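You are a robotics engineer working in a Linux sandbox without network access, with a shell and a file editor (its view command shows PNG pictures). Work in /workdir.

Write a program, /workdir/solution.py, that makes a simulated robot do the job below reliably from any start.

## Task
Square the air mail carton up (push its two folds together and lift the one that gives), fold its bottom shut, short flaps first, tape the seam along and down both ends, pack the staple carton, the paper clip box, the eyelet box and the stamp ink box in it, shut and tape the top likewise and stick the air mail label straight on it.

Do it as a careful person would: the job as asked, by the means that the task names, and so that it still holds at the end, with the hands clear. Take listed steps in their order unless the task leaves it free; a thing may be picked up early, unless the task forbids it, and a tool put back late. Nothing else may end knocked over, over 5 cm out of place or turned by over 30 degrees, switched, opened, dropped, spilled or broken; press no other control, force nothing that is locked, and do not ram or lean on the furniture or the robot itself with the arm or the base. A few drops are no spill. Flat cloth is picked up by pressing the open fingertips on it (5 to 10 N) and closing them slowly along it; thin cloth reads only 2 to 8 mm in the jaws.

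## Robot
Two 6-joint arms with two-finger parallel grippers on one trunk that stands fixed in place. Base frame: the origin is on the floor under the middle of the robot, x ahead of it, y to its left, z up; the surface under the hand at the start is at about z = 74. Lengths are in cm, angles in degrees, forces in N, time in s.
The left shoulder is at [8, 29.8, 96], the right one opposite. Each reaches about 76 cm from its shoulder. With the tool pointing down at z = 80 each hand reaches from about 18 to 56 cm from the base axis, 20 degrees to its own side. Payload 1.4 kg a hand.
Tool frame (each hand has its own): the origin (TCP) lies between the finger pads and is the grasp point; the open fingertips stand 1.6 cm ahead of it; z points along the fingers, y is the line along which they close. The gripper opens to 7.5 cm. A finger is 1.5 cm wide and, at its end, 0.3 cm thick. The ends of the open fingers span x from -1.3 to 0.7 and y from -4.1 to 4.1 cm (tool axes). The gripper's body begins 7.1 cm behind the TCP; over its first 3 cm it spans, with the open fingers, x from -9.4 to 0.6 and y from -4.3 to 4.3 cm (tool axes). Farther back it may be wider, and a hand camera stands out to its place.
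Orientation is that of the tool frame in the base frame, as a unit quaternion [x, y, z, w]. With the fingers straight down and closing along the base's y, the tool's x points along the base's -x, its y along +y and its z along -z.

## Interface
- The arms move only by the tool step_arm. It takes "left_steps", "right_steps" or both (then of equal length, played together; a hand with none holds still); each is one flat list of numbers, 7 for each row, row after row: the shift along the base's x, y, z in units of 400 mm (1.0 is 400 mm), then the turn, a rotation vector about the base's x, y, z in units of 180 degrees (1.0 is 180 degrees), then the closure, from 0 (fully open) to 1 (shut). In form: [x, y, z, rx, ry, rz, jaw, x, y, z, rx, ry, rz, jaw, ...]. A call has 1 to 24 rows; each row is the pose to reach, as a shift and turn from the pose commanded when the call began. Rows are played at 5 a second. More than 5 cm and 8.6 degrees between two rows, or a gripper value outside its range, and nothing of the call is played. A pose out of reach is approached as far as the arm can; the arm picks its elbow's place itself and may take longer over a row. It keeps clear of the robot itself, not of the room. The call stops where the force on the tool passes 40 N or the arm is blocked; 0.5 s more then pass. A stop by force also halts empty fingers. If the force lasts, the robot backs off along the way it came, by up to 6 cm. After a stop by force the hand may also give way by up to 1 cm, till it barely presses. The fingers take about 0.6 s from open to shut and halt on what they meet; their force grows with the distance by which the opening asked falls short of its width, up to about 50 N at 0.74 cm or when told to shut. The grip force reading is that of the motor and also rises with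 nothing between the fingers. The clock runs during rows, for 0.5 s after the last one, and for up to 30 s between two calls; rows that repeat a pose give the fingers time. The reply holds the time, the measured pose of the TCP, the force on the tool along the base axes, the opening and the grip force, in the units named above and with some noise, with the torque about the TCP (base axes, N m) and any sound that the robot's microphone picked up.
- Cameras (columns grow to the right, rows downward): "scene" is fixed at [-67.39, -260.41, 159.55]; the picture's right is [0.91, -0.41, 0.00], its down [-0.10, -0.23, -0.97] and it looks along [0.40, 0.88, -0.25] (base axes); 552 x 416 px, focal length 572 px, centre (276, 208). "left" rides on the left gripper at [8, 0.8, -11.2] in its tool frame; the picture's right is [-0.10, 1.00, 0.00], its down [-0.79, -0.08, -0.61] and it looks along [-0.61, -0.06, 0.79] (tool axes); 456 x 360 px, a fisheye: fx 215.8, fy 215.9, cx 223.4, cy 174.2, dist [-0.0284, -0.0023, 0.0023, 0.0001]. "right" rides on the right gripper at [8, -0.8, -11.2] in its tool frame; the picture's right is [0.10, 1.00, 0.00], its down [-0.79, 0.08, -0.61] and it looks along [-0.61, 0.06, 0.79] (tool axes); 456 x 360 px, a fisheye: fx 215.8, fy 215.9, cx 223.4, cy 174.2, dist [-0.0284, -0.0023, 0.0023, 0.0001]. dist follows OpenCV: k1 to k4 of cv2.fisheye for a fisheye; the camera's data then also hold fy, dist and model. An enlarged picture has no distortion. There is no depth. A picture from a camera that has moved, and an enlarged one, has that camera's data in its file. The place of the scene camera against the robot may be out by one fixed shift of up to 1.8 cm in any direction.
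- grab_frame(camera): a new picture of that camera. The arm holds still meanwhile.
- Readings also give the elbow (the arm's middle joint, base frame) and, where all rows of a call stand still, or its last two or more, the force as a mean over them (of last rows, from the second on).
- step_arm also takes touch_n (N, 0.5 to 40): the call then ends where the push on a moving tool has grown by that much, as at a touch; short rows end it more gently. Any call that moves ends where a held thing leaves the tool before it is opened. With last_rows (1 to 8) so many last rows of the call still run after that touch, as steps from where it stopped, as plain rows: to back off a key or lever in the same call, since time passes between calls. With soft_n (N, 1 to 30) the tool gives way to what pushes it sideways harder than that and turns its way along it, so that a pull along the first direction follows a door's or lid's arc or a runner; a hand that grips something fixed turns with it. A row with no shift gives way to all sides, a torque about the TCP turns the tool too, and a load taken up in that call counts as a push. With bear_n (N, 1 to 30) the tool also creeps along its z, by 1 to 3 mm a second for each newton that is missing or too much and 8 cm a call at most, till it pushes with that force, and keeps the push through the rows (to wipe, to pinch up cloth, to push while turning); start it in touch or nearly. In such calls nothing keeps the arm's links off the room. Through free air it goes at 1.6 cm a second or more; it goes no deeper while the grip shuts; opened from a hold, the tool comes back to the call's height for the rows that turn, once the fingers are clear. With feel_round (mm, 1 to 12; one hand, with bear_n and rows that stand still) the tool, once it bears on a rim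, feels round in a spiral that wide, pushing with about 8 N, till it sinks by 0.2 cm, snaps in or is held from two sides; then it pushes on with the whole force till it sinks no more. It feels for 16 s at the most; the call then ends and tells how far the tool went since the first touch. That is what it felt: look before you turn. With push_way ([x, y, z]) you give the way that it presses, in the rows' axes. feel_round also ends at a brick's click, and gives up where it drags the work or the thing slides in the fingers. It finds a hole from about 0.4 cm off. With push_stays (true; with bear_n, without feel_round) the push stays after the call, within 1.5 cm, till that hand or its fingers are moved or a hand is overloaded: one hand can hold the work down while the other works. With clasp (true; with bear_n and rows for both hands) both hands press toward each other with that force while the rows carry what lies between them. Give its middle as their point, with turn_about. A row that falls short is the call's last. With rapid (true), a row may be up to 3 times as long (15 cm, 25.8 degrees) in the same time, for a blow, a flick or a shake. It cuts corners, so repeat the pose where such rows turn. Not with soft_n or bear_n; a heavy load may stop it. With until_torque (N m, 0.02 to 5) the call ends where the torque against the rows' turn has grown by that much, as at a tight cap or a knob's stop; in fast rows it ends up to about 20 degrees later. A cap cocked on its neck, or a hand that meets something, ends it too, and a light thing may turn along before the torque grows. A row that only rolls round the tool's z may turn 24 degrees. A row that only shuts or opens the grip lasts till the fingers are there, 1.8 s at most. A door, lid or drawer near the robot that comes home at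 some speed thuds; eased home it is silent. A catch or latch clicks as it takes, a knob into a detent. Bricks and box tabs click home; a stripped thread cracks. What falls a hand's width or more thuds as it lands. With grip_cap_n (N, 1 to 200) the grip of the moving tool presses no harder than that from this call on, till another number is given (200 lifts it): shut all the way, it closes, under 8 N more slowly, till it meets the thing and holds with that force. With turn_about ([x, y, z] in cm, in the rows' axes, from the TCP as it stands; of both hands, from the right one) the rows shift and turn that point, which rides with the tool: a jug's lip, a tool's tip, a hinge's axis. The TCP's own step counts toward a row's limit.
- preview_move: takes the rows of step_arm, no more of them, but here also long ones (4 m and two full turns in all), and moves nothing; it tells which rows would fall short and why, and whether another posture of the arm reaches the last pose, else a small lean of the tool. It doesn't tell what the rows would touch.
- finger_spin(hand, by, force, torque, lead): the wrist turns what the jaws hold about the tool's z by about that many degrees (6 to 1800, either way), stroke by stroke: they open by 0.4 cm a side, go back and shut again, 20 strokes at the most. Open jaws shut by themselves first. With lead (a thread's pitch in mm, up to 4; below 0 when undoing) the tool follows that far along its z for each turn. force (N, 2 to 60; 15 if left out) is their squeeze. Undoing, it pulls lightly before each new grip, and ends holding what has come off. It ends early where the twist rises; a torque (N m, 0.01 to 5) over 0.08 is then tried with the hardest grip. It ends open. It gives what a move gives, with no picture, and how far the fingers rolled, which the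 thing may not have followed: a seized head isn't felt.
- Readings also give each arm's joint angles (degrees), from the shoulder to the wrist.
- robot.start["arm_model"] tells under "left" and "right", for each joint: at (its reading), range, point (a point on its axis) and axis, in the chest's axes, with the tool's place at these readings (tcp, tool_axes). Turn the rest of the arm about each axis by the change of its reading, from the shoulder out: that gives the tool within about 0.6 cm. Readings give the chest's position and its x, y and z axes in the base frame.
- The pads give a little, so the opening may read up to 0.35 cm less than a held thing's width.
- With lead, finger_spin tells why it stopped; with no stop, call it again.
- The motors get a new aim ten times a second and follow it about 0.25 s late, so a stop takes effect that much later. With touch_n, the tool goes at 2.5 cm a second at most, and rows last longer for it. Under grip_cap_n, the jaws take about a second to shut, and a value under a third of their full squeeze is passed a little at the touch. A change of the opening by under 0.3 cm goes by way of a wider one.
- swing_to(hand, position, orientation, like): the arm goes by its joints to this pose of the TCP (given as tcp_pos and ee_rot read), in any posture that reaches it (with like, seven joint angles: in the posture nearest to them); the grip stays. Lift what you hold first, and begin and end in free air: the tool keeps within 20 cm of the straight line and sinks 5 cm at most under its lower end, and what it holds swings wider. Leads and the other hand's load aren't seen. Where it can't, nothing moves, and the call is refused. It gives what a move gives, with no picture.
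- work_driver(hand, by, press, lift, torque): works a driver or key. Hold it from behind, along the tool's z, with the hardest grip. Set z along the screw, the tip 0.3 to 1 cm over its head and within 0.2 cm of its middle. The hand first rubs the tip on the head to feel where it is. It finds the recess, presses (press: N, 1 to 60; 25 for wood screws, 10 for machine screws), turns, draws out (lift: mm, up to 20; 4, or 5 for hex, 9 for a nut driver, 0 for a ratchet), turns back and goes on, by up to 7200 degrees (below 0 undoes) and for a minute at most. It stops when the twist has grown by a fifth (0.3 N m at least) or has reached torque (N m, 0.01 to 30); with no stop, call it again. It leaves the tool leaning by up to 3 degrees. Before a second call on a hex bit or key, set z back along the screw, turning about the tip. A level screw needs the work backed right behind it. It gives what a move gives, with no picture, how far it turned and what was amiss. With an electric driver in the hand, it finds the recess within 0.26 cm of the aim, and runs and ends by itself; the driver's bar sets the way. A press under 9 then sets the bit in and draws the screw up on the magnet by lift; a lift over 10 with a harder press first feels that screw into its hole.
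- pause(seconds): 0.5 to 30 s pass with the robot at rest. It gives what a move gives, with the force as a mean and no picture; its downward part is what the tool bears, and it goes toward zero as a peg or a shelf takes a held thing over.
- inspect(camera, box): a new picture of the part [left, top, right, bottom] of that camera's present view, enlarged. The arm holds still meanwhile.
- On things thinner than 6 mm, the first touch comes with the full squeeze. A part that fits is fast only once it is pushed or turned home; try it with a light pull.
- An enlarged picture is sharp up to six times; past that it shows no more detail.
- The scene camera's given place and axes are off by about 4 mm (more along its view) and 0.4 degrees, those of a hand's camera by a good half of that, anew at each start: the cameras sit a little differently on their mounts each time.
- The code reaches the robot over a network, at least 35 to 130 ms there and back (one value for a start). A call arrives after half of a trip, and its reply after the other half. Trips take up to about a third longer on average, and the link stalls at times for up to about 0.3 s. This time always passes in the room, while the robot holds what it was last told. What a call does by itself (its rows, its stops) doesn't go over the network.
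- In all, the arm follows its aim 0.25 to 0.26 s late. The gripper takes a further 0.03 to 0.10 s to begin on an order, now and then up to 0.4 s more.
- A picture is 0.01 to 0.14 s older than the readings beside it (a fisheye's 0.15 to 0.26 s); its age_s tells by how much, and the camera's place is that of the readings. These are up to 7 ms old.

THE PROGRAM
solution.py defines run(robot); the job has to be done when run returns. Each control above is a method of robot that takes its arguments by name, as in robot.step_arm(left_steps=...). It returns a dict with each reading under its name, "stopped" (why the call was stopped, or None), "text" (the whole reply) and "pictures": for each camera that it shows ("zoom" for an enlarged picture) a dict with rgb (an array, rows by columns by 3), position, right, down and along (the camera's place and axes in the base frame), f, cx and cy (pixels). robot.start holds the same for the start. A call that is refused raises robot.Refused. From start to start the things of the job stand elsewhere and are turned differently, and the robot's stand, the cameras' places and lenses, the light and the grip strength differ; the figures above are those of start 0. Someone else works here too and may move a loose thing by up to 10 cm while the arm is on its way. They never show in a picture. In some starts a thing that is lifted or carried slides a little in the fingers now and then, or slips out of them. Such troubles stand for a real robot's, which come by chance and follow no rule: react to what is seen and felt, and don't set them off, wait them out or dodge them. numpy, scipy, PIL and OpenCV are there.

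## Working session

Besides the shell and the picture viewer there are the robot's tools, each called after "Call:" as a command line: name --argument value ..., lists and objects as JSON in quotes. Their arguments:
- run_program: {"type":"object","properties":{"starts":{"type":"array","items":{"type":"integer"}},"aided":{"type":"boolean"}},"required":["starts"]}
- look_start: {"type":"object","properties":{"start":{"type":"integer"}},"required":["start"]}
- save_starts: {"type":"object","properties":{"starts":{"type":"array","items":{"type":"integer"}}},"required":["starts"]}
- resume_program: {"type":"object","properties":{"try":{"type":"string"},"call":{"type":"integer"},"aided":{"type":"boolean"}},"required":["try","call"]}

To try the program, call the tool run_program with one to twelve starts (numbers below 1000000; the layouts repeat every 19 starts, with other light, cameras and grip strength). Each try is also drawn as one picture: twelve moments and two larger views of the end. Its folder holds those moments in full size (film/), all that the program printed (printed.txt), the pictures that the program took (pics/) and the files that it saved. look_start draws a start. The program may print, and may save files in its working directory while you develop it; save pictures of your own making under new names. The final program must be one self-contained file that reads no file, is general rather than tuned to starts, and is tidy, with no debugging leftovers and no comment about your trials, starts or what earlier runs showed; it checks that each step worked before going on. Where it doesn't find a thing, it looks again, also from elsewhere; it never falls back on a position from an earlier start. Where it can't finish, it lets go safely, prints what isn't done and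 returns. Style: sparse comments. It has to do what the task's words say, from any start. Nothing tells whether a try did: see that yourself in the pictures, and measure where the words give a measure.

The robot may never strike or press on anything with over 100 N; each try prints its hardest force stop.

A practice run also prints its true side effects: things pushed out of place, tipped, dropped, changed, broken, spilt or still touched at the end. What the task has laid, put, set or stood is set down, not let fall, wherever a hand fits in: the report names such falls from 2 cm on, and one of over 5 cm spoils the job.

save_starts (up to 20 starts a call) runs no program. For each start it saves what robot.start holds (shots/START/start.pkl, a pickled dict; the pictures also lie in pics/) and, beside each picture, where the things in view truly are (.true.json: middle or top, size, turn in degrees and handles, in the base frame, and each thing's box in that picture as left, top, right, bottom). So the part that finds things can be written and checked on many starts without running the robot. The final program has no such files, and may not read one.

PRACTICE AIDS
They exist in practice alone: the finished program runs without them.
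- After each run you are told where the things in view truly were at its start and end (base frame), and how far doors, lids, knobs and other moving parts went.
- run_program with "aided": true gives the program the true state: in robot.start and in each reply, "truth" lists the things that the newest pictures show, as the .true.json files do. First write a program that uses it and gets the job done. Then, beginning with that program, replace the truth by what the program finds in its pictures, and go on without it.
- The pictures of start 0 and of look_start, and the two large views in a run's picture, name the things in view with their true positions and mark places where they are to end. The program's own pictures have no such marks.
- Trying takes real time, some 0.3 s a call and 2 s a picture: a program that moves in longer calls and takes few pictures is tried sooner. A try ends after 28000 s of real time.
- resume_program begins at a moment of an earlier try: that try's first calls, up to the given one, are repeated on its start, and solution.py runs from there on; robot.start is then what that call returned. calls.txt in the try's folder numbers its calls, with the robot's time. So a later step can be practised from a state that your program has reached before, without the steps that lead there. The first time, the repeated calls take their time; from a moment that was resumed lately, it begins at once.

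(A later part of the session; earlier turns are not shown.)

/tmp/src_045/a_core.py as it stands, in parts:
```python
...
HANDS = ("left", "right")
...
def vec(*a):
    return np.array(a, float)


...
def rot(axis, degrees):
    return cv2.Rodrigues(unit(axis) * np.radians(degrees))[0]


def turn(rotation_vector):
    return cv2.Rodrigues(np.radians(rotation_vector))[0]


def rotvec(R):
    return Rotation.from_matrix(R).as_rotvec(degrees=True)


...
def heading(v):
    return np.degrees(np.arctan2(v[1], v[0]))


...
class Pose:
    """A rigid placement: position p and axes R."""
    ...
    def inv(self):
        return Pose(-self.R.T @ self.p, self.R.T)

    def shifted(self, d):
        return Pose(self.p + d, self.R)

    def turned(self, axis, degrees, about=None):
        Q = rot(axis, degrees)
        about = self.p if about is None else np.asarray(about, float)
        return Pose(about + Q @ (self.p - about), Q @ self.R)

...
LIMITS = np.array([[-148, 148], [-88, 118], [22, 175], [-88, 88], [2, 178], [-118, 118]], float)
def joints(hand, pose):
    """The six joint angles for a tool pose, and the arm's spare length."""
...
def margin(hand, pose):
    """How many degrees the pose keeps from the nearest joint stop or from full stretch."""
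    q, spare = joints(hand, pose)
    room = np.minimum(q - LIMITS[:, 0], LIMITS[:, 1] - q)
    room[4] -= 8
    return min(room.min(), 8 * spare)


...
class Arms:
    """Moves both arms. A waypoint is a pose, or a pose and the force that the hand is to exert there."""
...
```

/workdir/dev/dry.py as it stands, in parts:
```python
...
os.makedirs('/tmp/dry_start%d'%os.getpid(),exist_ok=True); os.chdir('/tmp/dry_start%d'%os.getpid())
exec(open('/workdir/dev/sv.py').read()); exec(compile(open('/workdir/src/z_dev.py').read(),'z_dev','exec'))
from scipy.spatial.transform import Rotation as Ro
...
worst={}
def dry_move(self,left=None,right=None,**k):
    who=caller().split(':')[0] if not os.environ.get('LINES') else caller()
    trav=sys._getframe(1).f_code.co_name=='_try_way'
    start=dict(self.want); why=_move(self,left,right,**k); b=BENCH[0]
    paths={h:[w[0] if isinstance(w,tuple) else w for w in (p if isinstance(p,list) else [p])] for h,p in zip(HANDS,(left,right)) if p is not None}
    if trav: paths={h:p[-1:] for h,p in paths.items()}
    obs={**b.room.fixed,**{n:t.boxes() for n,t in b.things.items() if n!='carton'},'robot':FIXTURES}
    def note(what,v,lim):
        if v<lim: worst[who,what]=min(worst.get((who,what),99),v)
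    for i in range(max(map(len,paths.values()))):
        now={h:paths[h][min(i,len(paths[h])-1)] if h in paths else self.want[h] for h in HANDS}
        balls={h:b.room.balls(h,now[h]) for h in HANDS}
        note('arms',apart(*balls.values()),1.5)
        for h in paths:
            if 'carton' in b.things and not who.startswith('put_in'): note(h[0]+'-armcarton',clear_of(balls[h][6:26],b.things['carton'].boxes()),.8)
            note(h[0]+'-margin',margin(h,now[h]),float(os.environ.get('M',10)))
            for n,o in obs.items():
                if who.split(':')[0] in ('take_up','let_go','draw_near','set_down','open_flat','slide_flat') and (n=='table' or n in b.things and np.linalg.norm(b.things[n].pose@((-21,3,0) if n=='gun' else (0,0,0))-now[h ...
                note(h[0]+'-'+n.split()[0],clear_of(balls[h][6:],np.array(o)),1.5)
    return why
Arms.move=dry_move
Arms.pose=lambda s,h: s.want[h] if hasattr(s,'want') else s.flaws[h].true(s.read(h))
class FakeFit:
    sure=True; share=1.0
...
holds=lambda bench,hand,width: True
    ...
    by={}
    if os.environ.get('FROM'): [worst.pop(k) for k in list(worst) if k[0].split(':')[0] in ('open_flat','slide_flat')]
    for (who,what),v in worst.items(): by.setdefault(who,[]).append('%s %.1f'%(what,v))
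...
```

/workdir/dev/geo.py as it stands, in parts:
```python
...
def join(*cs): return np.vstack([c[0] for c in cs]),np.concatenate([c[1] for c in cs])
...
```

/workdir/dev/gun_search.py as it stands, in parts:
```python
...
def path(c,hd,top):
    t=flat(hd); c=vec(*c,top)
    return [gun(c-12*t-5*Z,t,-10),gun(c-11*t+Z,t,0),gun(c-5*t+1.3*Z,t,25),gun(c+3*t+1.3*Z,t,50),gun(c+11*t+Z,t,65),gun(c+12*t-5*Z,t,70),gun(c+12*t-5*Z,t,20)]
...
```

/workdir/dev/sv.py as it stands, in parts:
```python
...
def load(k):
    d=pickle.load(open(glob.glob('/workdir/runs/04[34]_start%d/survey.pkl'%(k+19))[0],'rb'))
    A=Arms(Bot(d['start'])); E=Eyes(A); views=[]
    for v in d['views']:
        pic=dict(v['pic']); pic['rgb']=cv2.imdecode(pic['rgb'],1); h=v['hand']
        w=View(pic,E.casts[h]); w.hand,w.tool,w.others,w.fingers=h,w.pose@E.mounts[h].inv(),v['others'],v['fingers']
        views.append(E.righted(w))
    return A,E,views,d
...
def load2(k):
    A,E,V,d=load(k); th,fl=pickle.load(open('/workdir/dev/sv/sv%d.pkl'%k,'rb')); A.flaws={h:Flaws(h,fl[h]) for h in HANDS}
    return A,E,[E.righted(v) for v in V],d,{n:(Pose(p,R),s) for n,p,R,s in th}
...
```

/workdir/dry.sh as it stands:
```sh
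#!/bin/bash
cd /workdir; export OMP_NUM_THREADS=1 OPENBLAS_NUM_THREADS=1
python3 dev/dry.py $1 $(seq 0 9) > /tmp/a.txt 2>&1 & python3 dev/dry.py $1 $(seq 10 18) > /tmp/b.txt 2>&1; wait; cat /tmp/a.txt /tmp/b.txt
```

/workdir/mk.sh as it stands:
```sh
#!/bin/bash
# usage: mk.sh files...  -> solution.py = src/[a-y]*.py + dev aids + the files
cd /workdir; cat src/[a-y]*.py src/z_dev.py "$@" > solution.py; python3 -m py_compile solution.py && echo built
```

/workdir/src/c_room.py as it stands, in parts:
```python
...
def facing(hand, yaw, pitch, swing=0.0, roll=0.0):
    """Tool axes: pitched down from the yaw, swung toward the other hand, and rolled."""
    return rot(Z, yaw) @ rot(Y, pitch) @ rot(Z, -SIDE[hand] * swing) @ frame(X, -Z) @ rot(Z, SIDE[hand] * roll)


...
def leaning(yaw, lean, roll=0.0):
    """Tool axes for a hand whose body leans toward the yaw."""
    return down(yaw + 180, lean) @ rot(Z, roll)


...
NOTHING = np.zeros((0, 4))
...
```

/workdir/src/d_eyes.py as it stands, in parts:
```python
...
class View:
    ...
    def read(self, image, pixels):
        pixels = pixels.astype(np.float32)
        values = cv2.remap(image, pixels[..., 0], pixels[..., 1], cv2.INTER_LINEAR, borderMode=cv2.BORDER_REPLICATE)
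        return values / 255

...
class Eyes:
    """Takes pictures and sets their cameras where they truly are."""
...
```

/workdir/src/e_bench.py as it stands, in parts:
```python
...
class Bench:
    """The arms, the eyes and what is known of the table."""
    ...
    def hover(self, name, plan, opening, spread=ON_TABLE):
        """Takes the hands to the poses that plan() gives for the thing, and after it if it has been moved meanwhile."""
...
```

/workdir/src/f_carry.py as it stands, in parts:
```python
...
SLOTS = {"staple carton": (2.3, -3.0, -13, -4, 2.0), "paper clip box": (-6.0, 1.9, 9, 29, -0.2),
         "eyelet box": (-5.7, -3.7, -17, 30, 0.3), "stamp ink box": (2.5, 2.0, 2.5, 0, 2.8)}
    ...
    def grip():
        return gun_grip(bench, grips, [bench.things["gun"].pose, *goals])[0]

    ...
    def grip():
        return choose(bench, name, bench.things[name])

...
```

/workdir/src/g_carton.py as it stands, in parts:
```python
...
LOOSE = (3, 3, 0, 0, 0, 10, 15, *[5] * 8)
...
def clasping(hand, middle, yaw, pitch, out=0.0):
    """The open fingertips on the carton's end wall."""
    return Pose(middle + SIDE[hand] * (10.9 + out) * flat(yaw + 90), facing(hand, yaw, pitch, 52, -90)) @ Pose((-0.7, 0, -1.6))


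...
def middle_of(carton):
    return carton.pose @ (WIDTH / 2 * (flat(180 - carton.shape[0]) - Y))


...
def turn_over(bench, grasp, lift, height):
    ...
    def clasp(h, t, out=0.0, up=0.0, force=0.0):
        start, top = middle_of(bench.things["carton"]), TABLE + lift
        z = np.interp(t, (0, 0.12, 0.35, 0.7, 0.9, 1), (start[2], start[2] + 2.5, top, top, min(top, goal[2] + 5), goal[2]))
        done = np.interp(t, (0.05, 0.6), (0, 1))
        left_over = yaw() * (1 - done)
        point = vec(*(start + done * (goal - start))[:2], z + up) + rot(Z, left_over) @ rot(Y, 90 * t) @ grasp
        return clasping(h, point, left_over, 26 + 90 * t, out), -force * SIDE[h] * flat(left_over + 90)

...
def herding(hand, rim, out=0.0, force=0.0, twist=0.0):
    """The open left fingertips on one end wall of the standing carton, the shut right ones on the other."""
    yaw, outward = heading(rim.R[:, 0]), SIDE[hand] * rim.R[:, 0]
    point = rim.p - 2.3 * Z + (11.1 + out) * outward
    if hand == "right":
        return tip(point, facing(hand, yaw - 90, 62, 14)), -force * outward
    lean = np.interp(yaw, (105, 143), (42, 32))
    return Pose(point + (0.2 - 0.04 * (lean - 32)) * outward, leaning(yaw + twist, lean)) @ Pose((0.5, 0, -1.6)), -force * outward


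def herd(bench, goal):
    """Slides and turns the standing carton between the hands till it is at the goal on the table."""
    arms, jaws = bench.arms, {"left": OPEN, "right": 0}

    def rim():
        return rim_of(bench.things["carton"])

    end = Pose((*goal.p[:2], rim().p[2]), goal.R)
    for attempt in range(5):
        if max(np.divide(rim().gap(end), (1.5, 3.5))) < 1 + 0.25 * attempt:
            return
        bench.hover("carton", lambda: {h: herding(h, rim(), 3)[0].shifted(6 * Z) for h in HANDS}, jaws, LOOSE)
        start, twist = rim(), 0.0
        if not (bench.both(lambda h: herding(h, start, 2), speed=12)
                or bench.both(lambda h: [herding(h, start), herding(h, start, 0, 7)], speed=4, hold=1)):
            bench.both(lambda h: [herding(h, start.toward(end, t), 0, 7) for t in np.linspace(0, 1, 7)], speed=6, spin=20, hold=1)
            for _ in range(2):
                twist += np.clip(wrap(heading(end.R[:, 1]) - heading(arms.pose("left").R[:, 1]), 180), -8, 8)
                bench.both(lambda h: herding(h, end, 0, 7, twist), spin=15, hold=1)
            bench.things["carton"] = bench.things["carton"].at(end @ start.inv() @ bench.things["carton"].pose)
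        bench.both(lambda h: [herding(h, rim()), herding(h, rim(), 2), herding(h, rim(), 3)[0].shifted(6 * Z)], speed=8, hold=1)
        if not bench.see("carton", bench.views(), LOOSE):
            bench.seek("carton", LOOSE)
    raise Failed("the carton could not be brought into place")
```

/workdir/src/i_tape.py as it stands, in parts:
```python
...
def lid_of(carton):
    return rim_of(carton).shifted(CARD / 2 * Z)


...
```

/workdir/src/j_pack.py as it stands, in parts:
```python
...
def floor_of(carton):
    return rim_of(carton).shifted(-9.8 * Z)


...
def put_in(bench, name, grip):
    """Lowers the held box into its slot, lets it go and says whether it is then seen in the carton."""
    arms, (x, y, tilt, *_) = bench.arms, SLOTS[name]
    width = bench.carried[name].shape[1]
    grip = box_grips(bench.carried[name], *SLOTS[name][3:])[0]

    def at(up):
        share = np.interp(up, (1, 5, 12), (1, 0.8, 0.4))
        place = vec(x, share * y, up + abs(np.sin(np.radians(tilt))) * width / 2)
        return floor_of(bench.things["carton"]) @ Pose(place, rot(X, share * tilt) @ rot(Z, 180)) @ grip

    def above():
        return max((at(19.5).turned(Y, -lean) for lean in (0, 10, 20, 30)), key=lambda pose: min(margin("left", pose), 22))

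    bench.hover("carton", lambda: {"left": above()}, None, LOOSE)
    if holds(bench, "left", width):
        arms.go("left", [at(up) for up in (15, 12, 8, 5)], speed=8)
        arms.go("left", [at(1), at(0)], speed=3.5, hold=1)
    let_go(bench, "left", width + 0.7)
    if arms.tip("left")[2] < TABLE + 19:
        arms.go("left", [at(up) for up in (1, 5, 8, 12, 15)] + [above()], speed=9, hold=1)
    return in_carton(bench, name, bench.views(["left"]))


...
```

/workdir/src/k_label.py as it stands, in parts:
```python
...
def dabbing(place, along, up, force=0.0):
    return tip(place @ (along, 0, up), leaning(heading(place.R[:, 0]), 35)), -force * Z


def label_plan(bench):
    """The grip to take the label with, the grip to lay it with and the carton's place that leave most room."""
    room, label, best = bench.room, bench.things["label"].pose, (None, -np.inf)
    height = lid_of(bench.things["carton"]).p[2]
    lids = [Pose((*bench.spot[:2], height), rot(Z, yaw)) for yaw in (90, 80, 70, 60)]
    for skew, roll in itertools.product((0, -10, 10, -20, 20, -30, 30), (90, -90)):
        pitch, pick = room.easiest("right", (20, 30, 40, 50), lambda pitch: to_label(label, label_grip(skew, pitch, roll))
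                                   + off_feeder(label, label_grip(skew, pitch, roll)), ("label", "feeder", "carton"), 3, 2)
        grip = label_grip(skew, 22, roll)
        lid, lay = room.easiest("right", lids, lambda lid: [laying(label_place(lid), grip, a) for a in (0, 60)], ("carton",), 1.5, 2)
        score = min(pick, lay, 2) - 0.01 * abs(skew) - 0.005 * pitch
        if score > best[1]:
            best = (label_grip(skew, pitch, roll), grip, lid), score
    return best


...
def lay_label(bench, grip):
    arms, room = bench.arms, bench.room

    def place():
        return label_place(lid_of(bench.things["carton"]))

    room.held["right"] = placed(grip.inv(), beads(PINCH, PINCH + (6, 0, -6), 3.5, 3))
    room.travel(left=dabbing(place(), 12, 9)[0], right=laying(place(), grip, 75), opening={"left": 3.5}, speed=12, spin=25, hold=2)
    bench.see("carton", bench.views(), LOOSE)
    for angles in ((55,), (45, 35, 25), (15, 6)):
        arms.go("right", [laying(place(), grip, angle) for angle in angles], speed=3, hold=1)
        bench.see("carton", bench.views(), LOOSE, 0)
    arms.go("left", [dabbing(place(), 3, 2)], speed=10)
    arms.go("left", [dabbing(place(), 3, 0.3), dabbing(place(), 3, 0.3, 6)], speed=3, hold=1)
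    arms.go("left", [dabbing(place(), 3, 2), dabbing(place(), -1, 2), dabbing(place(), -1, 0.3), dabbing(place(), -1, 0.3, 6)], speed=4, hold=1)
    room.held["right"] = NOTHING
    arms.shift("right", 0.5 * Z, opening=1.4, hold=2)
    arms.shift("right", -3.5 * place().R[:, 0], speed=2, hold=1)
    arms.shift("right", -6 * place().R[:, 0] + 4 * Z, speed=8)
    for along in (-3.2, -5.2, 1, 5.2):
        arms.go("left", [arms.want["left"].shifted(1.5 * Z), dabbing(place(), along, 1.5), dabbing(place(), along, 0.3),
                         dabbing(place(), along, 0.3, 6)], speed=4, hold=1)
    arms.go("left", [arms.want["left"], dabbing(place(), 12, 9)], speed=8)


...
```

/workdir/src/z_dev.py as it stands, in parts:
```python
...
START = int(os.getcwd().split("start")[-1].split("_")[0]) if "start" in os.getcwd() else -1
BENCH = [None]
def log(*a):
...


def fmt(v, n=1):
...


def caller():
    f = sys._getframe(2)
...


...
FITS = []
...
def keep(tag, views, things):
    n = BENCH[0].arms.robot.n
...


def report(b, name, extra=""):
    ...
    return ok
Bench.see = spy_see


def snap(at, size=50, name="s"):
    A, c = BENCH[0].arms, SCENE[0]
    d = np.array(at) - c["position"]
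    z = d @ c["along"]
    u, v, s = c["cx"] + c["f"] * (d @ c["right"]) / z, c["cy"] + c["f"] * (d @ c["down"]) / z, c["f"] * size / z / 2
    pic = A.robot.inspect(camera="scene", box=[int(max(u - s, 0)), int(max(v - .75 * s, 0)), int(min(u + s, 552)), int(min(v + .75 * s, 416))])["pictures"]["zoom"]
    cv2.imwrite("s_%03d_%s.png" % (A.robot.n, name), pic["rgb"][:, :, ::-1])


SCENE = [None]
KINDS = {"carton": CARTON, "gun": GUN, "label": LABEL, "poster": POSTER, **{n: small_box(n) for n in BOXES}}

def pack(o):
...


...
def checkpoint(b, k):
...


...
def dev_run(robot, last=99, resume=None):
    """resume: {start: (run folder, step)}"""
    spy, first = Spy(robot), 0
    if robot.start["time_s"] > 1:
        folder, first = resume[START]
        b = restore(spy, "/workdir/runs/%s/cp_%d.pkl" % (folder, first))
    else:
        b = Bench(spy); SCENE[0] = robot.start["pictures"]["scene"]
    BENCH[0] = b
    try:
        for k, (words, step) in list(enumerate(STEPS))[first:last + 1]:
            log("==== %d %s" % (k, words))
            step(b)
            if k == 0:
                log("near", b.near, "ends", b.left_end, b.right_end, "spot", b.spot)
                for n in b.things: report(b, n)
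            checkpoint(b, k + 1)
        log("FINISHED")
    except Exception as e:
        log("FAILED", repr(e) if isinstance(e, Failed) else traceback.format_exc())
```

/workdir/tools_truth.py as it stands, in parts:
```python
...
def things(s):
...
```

```bash
cd /workdir && python3 - <<'E'
p='src/z_dev.py'; s=open(p).read()
s=s.replace("Bench.see = spy_see\n",'''Bench.see = spy_see

_seek = Bench.seek
def spy_seek(self, name, *a, **k):
    FITS.clear()
    try:
        views = _seek(self, name, *a, **k)
    except Failed:
        log("SEEK FAILED", name, " ".join("%.2f/%d" % (f.share, f.count) for f in FITS)); raise
    report(self, name, "seek%d %s" % (len(views), " ".join("%.2f/%d" % (f.share, f.count) for f in FITS)))
    keep(name.split()[0], views, [self.things[name]])
    return views
Bench.seek = spy_seek
''')
open(p,'w').write(s)
p='dev/dry.py'; s=open(p).read()
s=s.replace("class FakeFit:","Bench.see,Bench.seek=_see,_seek\nclass FakeFit:")
open(p,'w').write(s)
E
export OMP_NUM_THREADS=1; time python3 dev/dry.py 11 0 4 6
```

```text
0 near 20 spot 42 park (36 -40) 43 t=774 n=397 pics=95 cpu=12 tape(42 2 140) tape(42 2 140) label skew 0 pitch 30 roll 1 hd 80 score 1.9 
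    fold_short: arms 0.1, l-armcarton -0.6, r-armcarton -0.6; fold_long: arms -1.4, r-armcarton -2.5, l-armcarton 0.2; herd: r-margin -1.5; turn_over: r-margin 5.9; put_in: l-margin -2.7, l-table -0.4; let_go: l-armcarton 0.2; take_label: r-feeder 0.9; lay_label: arms -1.0
4 near 20 spot 42 park (34 -38) 55 t=742 n=382 pics=93 cpu=11 tape(42 2 140) tape(42 2 140) label skew 10 pitch 40 roll 1 hd 70 score 1.7 
    open_flat: r-feeder 1.0; fold_short: arms 0.1, l-armcarton -0.6, r-armcarton -0.6; fold_long: arms -1.4, r-armcarton -2.5, l-armcarton 0.2; herd: r-margin -1.5, l-margin 8.4; turn_over: r-margin 5.9; put_in: l-margin -2.7, l-table -0.4; let_go: l-armcarton 0.2; take_label: r-feeder 0.7; lay_label: l-margin -6.0, arms -1.0
6 near 15 spot 36 park (35 -40) 43 t=767 n=399 pics=95 cpu=12 tape(36 2 140) tape(36 2 140) label skew 10 pitch 50 roll 1 hd 80 score 1.6 
    turn_over: l-margin -5.9, r-margin -12.8; fold_short: arms 0.1, l-armcarton -0.6, r-armcarton -0.6; fold_long: arms -1.4, r-armcarton -2.5, l-armcarton 0.2, r-margin 9.4; put_in: l-table -0.4; let_go: l-armcarton 0.0; roll: r-robot 1.1; take_label: r-feeder 0.7; lay_label: arms -1.0
real	0m36.005s
user	0m35.733s
sys	0m0.122s
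```

```bash
cd /workdir && export OMP_NUM_THREADS=1; LINES=1 python3 dev/dry.py 11 4 6 | tr ';' '\n'; cat -n src/h_fold.py | sed -n 48,100p | cut -c1-90
```

```text
4 near 20 spot 42 park (34 -38) 55 t=742 n=382 pics=93 cpu=12 tape(42 2 140) tape(42 2 140) label skew 10 pitch 40 roll 1 hd 70 score 1.7 
    open_flat:15: r-feeder 1.0
 open_flat:16: r-feeder 1.0
 fold_short:11: arms 0.2, l-armcarton -0.6, r-armcarton -0.6
 fold_short:14: arms 0.1
 fold_long:17: arms -1.4, r-armcarton -2.5, l-armcarton 0.2
 fold_long:21: arms -0.4, r-armcarton -0.9
 herd:20: r-margin -1.5, l-margin 8.4
 herd:11: r-margin -1.5
 turn_over:24: r-margin 5.9
 put_in:16: l-margin -2.7
 put_in:17: l-table -0.4
 let_go:3: l-armcarton 0.2
 let_go:4: l-armcarton 0.2
 put_in:20: l-margin -2.7
 take_label:5: r-feeder 0.9
 take_label:6: r-feeder 0.7
 lay_label:7: l-margin -6.0
 lay_label:13: arms 1.3
 lay_label:14: arms -1.0
 lay_label:22: l-margin -6.0
6 near 15 spot 36 park (35 -40) 43 t=767 n=399 pics=95 cpu=13 tape(36 2 140) tape(36 2 140) label skew 10 pitch 50 roll 1 hd 80 score 1.6 
    turn_over:24: l-margin -5.9, r-margin -12.8
 fold_short:11: arms 0.2, l-armcarton -0.6, r-armcarton -0.6
 fold_short:14: arms 0.1
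 fold_long:17: arms -1.4, r-armcarton -2.5, l-armcarton 0.2, r-margin 9.4
 fold_long:21: arms -0.4, r-armcarton -0.9
 turn_over:21: r-margin 4.2, l-margin 9.2
 put_in:17: l-table -0.4
 let_go:3: l-armcarton 0.0
 let_go:4: l-armcarton 0.0
 roll:1: r-robot 1.1
 take_label:5: r-feeder 0.7
 take_label:6: r-feeder 0.7
 lay_label:13: arms 1.3
 lay_label:14: arms -1.0
    48	    bench.seek("carton", LOOSE)
    49	    return flaps(bench, pair)
    50	
    51	
    52	def fold_short(bench):
    53	    """Bends both short flaps far past flat and holds them there, so that they spri
    54	    def at(h, angle, force=0.0, swing=42):
    55	        rim = rim_of(bench.things["carton"])
    56	        inward = -SIDE[h] * rim.R[:, 0]
    57	        way = swung(inward, angle + 90)
    58	        point = rim.p - 10.7 * inward - 0.4 * Z + 5.3 * swung(inward, angle) - 0.5 
    59	        return tip(point, facing(h, heading(rim.R[:, 0]) - 90, 78 if swing > 30 els
    60	
    61	    for _ in range(3):
    62	        bench.hover("carton", lambda: {h: at(h, -50)[0].shifted(3 * Z) for h in HAN
    63	        if not bench.both(lambda h: [at(h, -25)] + [at(h, angle, 3) for angle in (0
    64	                          + [at(h, angle, 3, 24) for angle in (105, 125, 146)], spe
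    65	            bench.arms.wait(12)
    66	        bench.both(lambda h: [at(h, angle, 0, 24) for angle in (120, 90, 55)] + [at
    67	        note_flaps(bench, SHORT, 93)
    68	        if check_flaps(bench, SHORT).min() > 70:
    69	            return
    70	    raise Failed("the short flaps did not fold")
    71	
    72	
    73	def fold_long(bench):
    74	    """Ploughs the long flaps down with the sides of the fingers; they spring back 
    75	    arms = bench.arms
    76	
    77	    def at(h, angle, share=0.0):
    78	        rim = rim_of(bench.things["carton"])
    79	        yaw, inward = heading(rim.R[:, 0]) - 90, -SIDE[h] * rim.R[:, 1]
    80	        slope = np.interp(angle, (0, 30, 50, 70, 85), (45, 50, 62, 78, 86))
    81	        R = facing(h, yaw, slope + 14, 55) if h == "left" else facing(h, yaw, 110 -
    82	        edge = rim @ (2.5 * SIDE[h], 7.2 * SIDE[h], 0) + FLAP * swung(inward, angle
    83	        way = np.clip(angle + 8, 35, 90)
    84	        return Pose(edge - R @ PLOUGH[h], R), 7 * share / np.cos(np.radians(way - m
    85	
    86	    for _ in range(3):
    87	        first = min(flaps(bench, LONG).min(), 20)
    88	        bench.hover("carton", lambda: {h: at(h, first - 10)[0].shifted(6.5 * Z) for
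    89	        arms.point.update(PLOUGH)
    90	        if not (bench.both(lambda h: at(h, first - 10), speed=10) or bench.both(
    91	                lambda h: [at(h, first + rise, share) for rise, share in ((0, 0.3),
    92	                + [at(h, angle, 1) for angle in (42, 55, 70, 88)], speed=4, hold=1)
    93	            arms.wait(8)
    94	        bench.both(lambda h: [at(h, 70, 0.4), at(h, 50), at(h, 30), at(h, 30)[0].sh
    95	        arms.point.update(left=TIP, right=TIP)
    96	        note_flaps(bench, LONG, 52)
    97	        if check_flaps(bench, LONG).min() > 40:
    98	            return
    99	    raise Failed("the long flaps did not fold")
   100	
```

```bash
cd /workdir && cat > dev/turns.py <<'E'
exec(open('/workdir/dev/sv.py').read())
for sx in (36,39,42):
  for name,grasp,z0,lift,height in (("Q1",vec(0,0,2.5),7.38,15.5,12.15),("Q2",vec(-2.5,0,0),12.15,15.5,7.38),("Q3",vec(-3,0,2.5),7.38,11,5.3)):
    s=''
    for t in (0,.3,.6,.8,1):
        z=np.interp(t,(0,.12,.35,.7,.9,1),(z0,z0+2.5,lift,lift,min(lift,height+5),height))
        p=vec(sx,2,74+z)+rot(Y,90*t)@grasp
        m=[(margin(h,clasping(h,p,0,26+90*t)),h) for h in HANDS]
        mm,h=min(m); q,sp=joints(h,clasping(h,p,0,26+90*t)); room=np.minimum(q-LIMITS[:,0],LIMITS[:,1]-q); room[4]-=8
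        s+=' | t%.1f %s %3.0f (j%d %.0f)'%(t,h[0],mm,room.argmin()+1 if room.min()<8*sp else 0,q[room.argmin()])
    print(sx,name,s)
A,E,V,d,F=load2(6); print(F['poster'][0].p,heading(F['poster'][0].R[:,0]))
E
python3 dev/turns.py
```

```text
36 Q1  | t0.0 r  -2 (j4 -90) | t0.3 r  19 (j6 99) | t0.6 r  18 (j6 100) | t0.8 r  18 (j6 100) | t1.0 r  19 (j6 99)
36 Q2  | t0.0 r  -2 (j4 -90) | t0.3 r  18 (j6 100) | t0.6 r  16 (j6 102) | t0.8 r  17 (j6 101) | t1.0 r  18 (j6 100)
36 Q3  | t0.0 r -11 (j4 -99) | t0.3 r  18 (j6 100) | t0.6 r  17 (j6 101) | t0.8 r  18 (j6 100) | t1.0 r  19 (j6 99)
39 Q1  | t0.0 r   6 (j4 -82) | t0.3 r  20 (j6 98) | t0.6 r  19 (j6 99) | t0.8 r  19 (j6 99) | t1.0 r  20 (j6 98)
39 Q2  | t0.0 r   6 (j4 -82) | t0.3 r  19 (j6 99) | t0.6 r  18 (j6 100) | t0.8 r  18 (j6 100) | t1.0 r  19 (j6 99)
39 Q3  | t0.0 r  -2 (j4 -90) | t0.3 r  19 (j6 99) | t0.6 r  18 (j6 100) | t0.8 r  19 (j6 99) | t1.0 r  20 (j6 98)
42 Q1  | t0.0 r  13 (j4 -75) | t0.3 r  21 (j6 97) | t0.6 r  19 (j6 99) | t0.8 r  20 (j6 98) | t1.0 l  15 (j4 73)
42 Q2  | t0.0 r  13 (j4 -75) | t0.3 r  20 (j6 98) | t0.6 r  18 (j6 100) | t0.8 r  19 (j6 99) | t1.0 r  20 (j6 98)
42 Q3  | t0.0 r   6 (j4 -82) | t0.3 r  20 (j6 98) | t0.6 r  19 (j6 99) | t0.8 r  19 (j6 99) | t1.0 l  20 (j4 68)
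[53.26  2.32 74.  ] 16.658936270851783
```

```bash
cd /workdir && python3 - <<'E'
p='src/g_carton.py'; s=open(p).read()
s=s.replace("""        return clasping(h, point, left_over, 26 + 90 * t, out), -force""","""        pitch = np.interp(start[0] + grasp[0], (32, 42), (42, 26)) + 90 * t
        return clasping(h, point, left_over, pitch, out), -force""")
s=s.replace("facing(hand, yaw - 90, 62, 14))","facing(hand, yaw - 90, np.interp(yaw, (100, 140), (62, 50)), 14))")
s=s.replace("herding(h, rim(), 3)[0].shifted(6 * Z)","herding(h, rim(), 3.5)[0].shifted(4 * Z)")
open(p,'w').write(s)
p='src/j_pack.py'; s=open(p).read()
old=s[s.index("    def at(up):"):s.index("    if holds(bench")]
new='''    def at(up, lean=0.0):
        share = np.interp(up, (1, 5, 12), (1, 0.8, 0.4))
        place = vec(x, share * y, up + abs(np.sin(np.radians(tilt))) * width / 2)
        pose = floor_of(bench.things["carton"]) @ Pose(place, rot(X, share * tilt) @ rot(Z, 180)) @ grip
        return pose.turned(Y, -np.interp(up, (8, 19.5), (0, lean)))

    def shaft():
        lean = max((0, 8, 16, 24, 32), key=lambda lean: min(margin("left", at(19.5, lean)), margin("left", at(14, lean)), 20))
        return [at(up, lean) for up in (19.5, 15, 12, 8, 5)]

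    bench.hover("carton", lambda: {"left": shaft()[0]}, None, LOOSE)
'''
s=s.replace(old,new)
s=s.replace("[at(up) for up in (15, 12, 8, 5)]","shaft()").replace("[at(up) for up in (1, 5, 8, 12, 15)] + [above()]","[at(1)] + shaft()[::-1]")
open(p,'w').write(s)
p='src/k_label.py'; s=open(p).read()
s=s.replace("leaning(heading(place.R[:, 0]), 35)","leaning(100, 42)")
s=s.replace("dabbing(place(), -1, 2), dabbing(place(), -1, 0.3), dabbing(place(), -1, 0.3, 6)","dabbing(place(), 0, 2), dabbing(place(), 0, 0.3), dabbing(place(), 0, 0.3, 6)")
open(p,'w').write(s)
p='dev/dry.py'; s=open(p).read()
s=s.replace("('open_flat','slide_flat')]","('open_flat','slide_flat','fold_short','fold_long') and ('arm' in k[1] or 'feeder' in k[1])]")
s=s.replace("if who.split(':')[0] in ('take_up','let_go',","if who.split(':')[0] in ('take_up','let_go','put_in',")
open(p,'w').write(s)
E
time FROM=1 ./dry.sh 11 | sed 's/ n=.*cpu=/ cpu=/'
```

```text
0 near 20 spot 42 park (36 -40) 43 t=768 cpu=13 tape(42 2 140) tape(42 2 140) label skew 0 pitch 30 roll 1 hd 80 score 1.9 
    let_go: l-armcarton 0.2; take_label: r-feeder 0.9; lay_label: arms -0.9
1 near 18 spot 42 park (34 -52) 25 t=760 cpu=13 tape(42 2 140) tape(42 2 140) label skew 0 pitch 50 roll 1 hd 80 score 1.8 
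    take_up: r-robot -0.6; let_go: l-armcarton 0.2; take_label: r-feeder 0.7; lay_label: arms -0.9; set_down: r-robot -0.6
2 near 25 spot 42 park (31 -52) 25 t=782 cpu=13 tape(42 2 140) tape(42 2 140) label skew 0 pitch 40 roll 1 hd 80 score 1.8 
    set_down: r-feeder 1.0; take_up: l-stamp 1.4, r-feeder 1.0; turn_over: l-margin 9.7; let_go: l-armcarton 0.2; take_label: r-feeder 0.8; lay_label: arms -0.9
3 near 25 spot 42 park (37 -40) 49 t=780 cpu=14 tape(42 2 140) tape(42 2 140) label skew 0 pitch 20 roll 1 hd 80 score 1.9 
    let_go: l-armcarton 0.2; take_label: r-feeder 0.9; lay_label: arms -0.9
4 near 20 spot 42 park (34 -38) 55 t=738 cpu=12 tape(42 2 140) tape(42 2 140) label skew 10 pitch 40 roll 1 hd 70 score 1.7 
    turn_over: r-feeder 1.2; let_go: l-armcarton 0.2; take_label: r-feeder 0.7; lay_label: arms -1.0
5 near 16 spot 42 park (36 -38) 43 t=774 cpu=14 tape(42 2 140) tape(42 2 140) label skew 0 pitch 20 roll -1 hd 60 score 1.9 
    open_flat: r-label 0.7; turn_over: r-feeder 0.8, r-label 0.7; let_go: l-armcarton 0.2; herd: l-margin -9.1; take_label: r-feeder 0.9; lay_label: arms -1.2, r-margin 9.2
6 near 15 spot 36 park (35 -40) 43 t=764 cpu=13 tape(36 2 140) tape(36 2 140) label skew 10 pitch 50 roll 1 hd 80 score 1.6 
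    turn_over: l-table 1.1, r-table 1.1; let_go: l-armcarton 0.0; fold_long: r-margin 9.4; roll: r-robot 1.1; take_label: r-feeder 0.7; lay_label: arms -0.9
7 near 15 spot 42 park (35 -40) 43 t=768 cpu=14 tape(42 2 140) tape(42 2 140) label skew -20 pitch 40 roll -1 hd 70 score 1.6 
    let_go: l-armcarton 0.2; take_label: r-feeder 0.6; lay_label: arms -1.0
8 near 20 spot 42 park (36 -40) 43 t=751 cpu=13 tape(42 2 140) tape(42 2 140) label skew 0 pitch 20 roll 1 hd 80 score 1.9 
    let_go: l-armcarton 0.2; take_label: r-feeder 0.9; lay_label: arms -0.9
9 near 30 spot 43 park (36 -40) 43 t=789 cpu=12 tape(43 2 140) tape(43 2 140) label skew 0 pitch 20 roll 1 hd 80 score 1.9 
    let_go: l-armcarton 0.2; take_box: l-margin 9.7; take_up: l-margin 9.7; take_label: r-feeder 0.9; lay_label: arms -0.9
10 near 30 spot 43 park (36 -40) 49 t=772 cpu=12 tape(43 2 140) tape(43 2 140) label skew 0 pitch 20 roll 1 hd 80 score 1.9 
    let_go: l-armcarton 0.2; take_label: r-feeder 0.9; lay_label: arms -0.9
11 near 17 spot 42 park (31 -40) 43 t=788 cpu=14 tape(42 2 140) tape(42 2 140) label skew 0 pitch 30 roll 1 hd 80 score 1.9 
    take_up: r-robot -0.6; let_go: l-armcarton 0.2; take_label: r-feeder 0.9; lay_label: arms -0.9; set_down: r-robot -0.6
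12 near 20 spot 42 park (34 -40) 49 t=768 cpu=13 tape(42 2 140) tape(42 2 140) label skew 0 pitch 40 roll 1 hd 80 score 1.8 
    set_down: r-label 1.3; let_go: l-armcarton 0.2; take_label: r-feeder 0.8; lay_label: arms -0.9
13 near 17 spot 42 park (37 -40) 49 t=774 cpu=14 tape(42 2 140) tape(42 2 140) label skew 0 pitch 20 roll 1 hd 80 score 1.9 
    let_go: l-armcarton 0.2; take_label: r-feeder 0.9; lay_label: arms -0.9
14 near 25 spot 42 park (37 -40) 49 t=756 cpu=13 tape(42 2 140) tape(42 2 140) label skew 0 pitch 20 roll 1 hd 80 score 1.9 
    take_up: l-stamp 1.1; let_go: l-armcarton 0.2; take_label: r-feeder 0.9; lay_label: arms -0.9
15 near 16 spot 42 park (28 -40) 55 t=766 cpu=14 tape(42 2 140) tape(42 2 140) label skew 20 pitch 30 roll 1 hd 60 score 1.7 
    let_go: l-armcarton 0.2; herd: l-margin -9.1; take_label: r-feeder 0.7; lay_label: arms -1.2
16 near 25 spot 42 park (37 -40) 49 t=779 cpu=13 tape(42 2 140) tape(42 2 140) label skew 0 pitch 20 roll 1 hd 80 score 1.9 
    let_go: l-armcarton 0.2; take_label: r-feeder 0.9; lay_label: arms -0.9
17 near 20 spot 42 park (36 -40) 49 t=790 cpu=14 tape(42 2 140) tape(42 2 140) label skew 0 pitch 30 roll 1 hd 80 score 1.9 
    let_go: l-armcarton 0.2; take_label: r-feeder 0.9; lay_label: arms -0.9
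18 near 25 spot 42 park (37 -40) 49 t=793 cpu=14 tape(42 2 140) tape(42 2 140) label skew 10 pitch 40 roll 1 hd 70 score 1.7 
    take_up: r-label 1.3; let_go: l-armcarton 0.2; take_label: r-feeder 0.7; lay_label: arms -1.0
real	2m15.387s
user	4m16.384s
sys	0m0.388s
```

```bash
cd /workdir && python3 - <<'E'
p='src/g_carton.py'; s=open(p).read()
s=s.replace("lean = np.interp(yaw, (105, 143), (42, 32))","lean = np.interp(yaw, (70, 90, 105, 143), (34, 42, 42, 32))")
open(p,'w').write(s)
p='src/k_label.py'; s=open(p).read()
s=s.replace("for yaw in (90, 80, 70, 60)]","for yaw in (90, 80, 70)]")
open(p,'w').write(s)
p='src/z_dev.py'; s=open(p).read()
s=s.replace("def snap(at,",'''_view = Eyes.view
def spy_view(self, hand, held=NOTHING):
    v = _view(self, hand, held); b = BENCH[0]; A = self.arms
    if b and "carton" in b.things:
        pickle.dump(pack(dict(lens=dict(v.lens, rgb=cv2.imencode(".jpg", v.rgb, (1, 97))[1]), pose=v.pose, balls=v.balls, hand=hand, cast=self.casts[hand], truth=A.robot.fresh,
                              things=b.things, hands={h: A.pose(h) for h in HANDS}, held=len(held))), open("w_%03d_%s_%s.pkl" % (A.robot.n, caller().split(":")[0], hand[0]), "wb"))
    return v
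Eyes.view = spy_view


def true_gun(A, G0):
    from scipy.optimize import least_squares
    t = A.robot.fresh.get("blue tape gun")
    if not t or "handles" not in t: return None
    def G(x): return Pose(G0.p + x[:3], turn(x[3:]) @ G0.R)
    def res(x):
        g = G(x)
        return np.r_[g @ (-14.25, 5.3, 0) - t["centre"], g @ (-23.65, 3.4, 0) - t["handles"][0], .17 * (np.degrees(np.arccos(g.R[2, 2])) - t.get("tilt", 0)), .01 * x[3:]]
    return G(least_squares(res, np.zeros(6)).x)


_seat = seat_in_hand
def seat_in_hand(b, grip):
    FITS.clear(); new = _seat(b, grip); A = b.arms; lid = lid_of(b.things["carton"]); G0 = A.pose("right") @ grip.inv(); T = true_gun(A, G0)
    def rel(G): return fmt(lid.R.T @ (G.p - G0.p)) + fmt(lid.R.T @ rotvec(G.R @ G0.R.T))
    log("SEAT %.2f/%d" % (FITS[-1].share, FITS[-1].count), "seen", new and rel(A.pose("right") @ new.inv()), "true", T and rel(T))
    return new


_check = check_flaps
def check_flaps(b, pair):
    a = _check(b, pair); log("FLAPS", pair, fmt(a, 0)); return a


_inside = in_carton
def in_carton(b, name, views):
    ok = _inside(b, name, views); t = b.arms.robot.fresh.get(name)
    log("INSIDE", name, ok, t and (fmt(floor_of(b.things["carton"]).inv() @ t["centre"]), t["yaw"], t.get("tilt")), SLOTS[name][:2]); return ok


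SNAPS = {"roll": 45, "lay_label": 32, "put_in": 45, "hold_down": 45}


def snap(at,''')
s=s.replace('''    return why
Arms.move = spy_move''','''    if caller().split(":")[0] in SNAPS and SCENE[0] and os.path.exists("/workdir/dev/snap_%d" % START):
        snap(middle_of(BENCH[0].things["carton"]) + 5 * Z, SNAPS[caller().split(":")[0]], caller().split(":")[0])
    return why
Arms.move = spy_move''')
s=s.replace("            checkpoint(b, k + 1)","            if k in (5, 9, 10): snap(middle_of(b.things['carton']) + 2 * Z, 40, 'step%d' % k)\n            checkpoint(b, k + 1)")
open(p,'w').write(s)
p='dev/dry.py'; s=open(p).read()
s=s.replace("def dry_move(","SNAPS.clear()\ndef dry_move(")
open(p,'w').write(s)
E
touch dev/snap_38 dev/snap_42; OMP_NUM_THREADS=1 FROM=1 python3 dev/dry.py 11 5 15 | sed 's/ n=.*cpu=/ cpu=/'; cat dev/r1.py; ./mk.sh dev/r1.py; python3 - <<'E'
import pickle,glob
d=pickle.load(open(glob.glob('/workdir/runs/045_start38/v_028_gun.pkl')[0],'rb')); print(d['truth']['blue tape gun'], d['things'])
E
```

```text
5 near 16 spot 42 park (36 -38) 43 t=772 cpu=12 tape(42 2 140) tape(42 2 140) label skew -10 pitch 20 roll -1 hd 70 score 1.8 
    open_flat: r-label 0.7; turn_over: r-feeder 0.8, r-label 0.7; let_go: l-armcarton 0.2; take_label: r-feeder 0.8; lay_label: arms -1.0, r-margin 7.2
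15 near 16 spot 42 park (28 -40) 55 t=764 cpu=12 tape(42 2 140) tape(42 2 140) label skew 20 pitch 30 roll 1 hd 70 score 1.6 
    let_go: l-armcarton 0.2; take_label: r-feeder 0.7; lay_label: arms -1.0
def run(robot): dev_run(robot)
built
{'name': 'blue tape gun', 'centre': [50.5, -36.3, 76.9], 'size': [30.7, 12.5, 5.8], 'yaw': 1.0, 'tilt': 0, 'foot_top_z': [74.0, 79.8], 'handles': [[41.1, -38.1, 76.9]]} [(('__pose__', array([ 64.61884585, -41.69814572,  76.89999998]), array([[ 9.99995600e-01, -2.96660798e-03,  6.89740379e-10],
       [ 2.96660798e-03,  9.99995600e-01, -2.29687748e-10],
       [-6.89055951e-10,  2.31732927e-10,  1.00000000e+00]])), array([], dtype=float64))]
```

```bash
cd /workdir && sed -i 's/(-23.65, 3.4, 0)/(-23.68, 3.66, 0)/' src/z_dev.py && ./mk.sh dev/r1.py
```

```text
built
```

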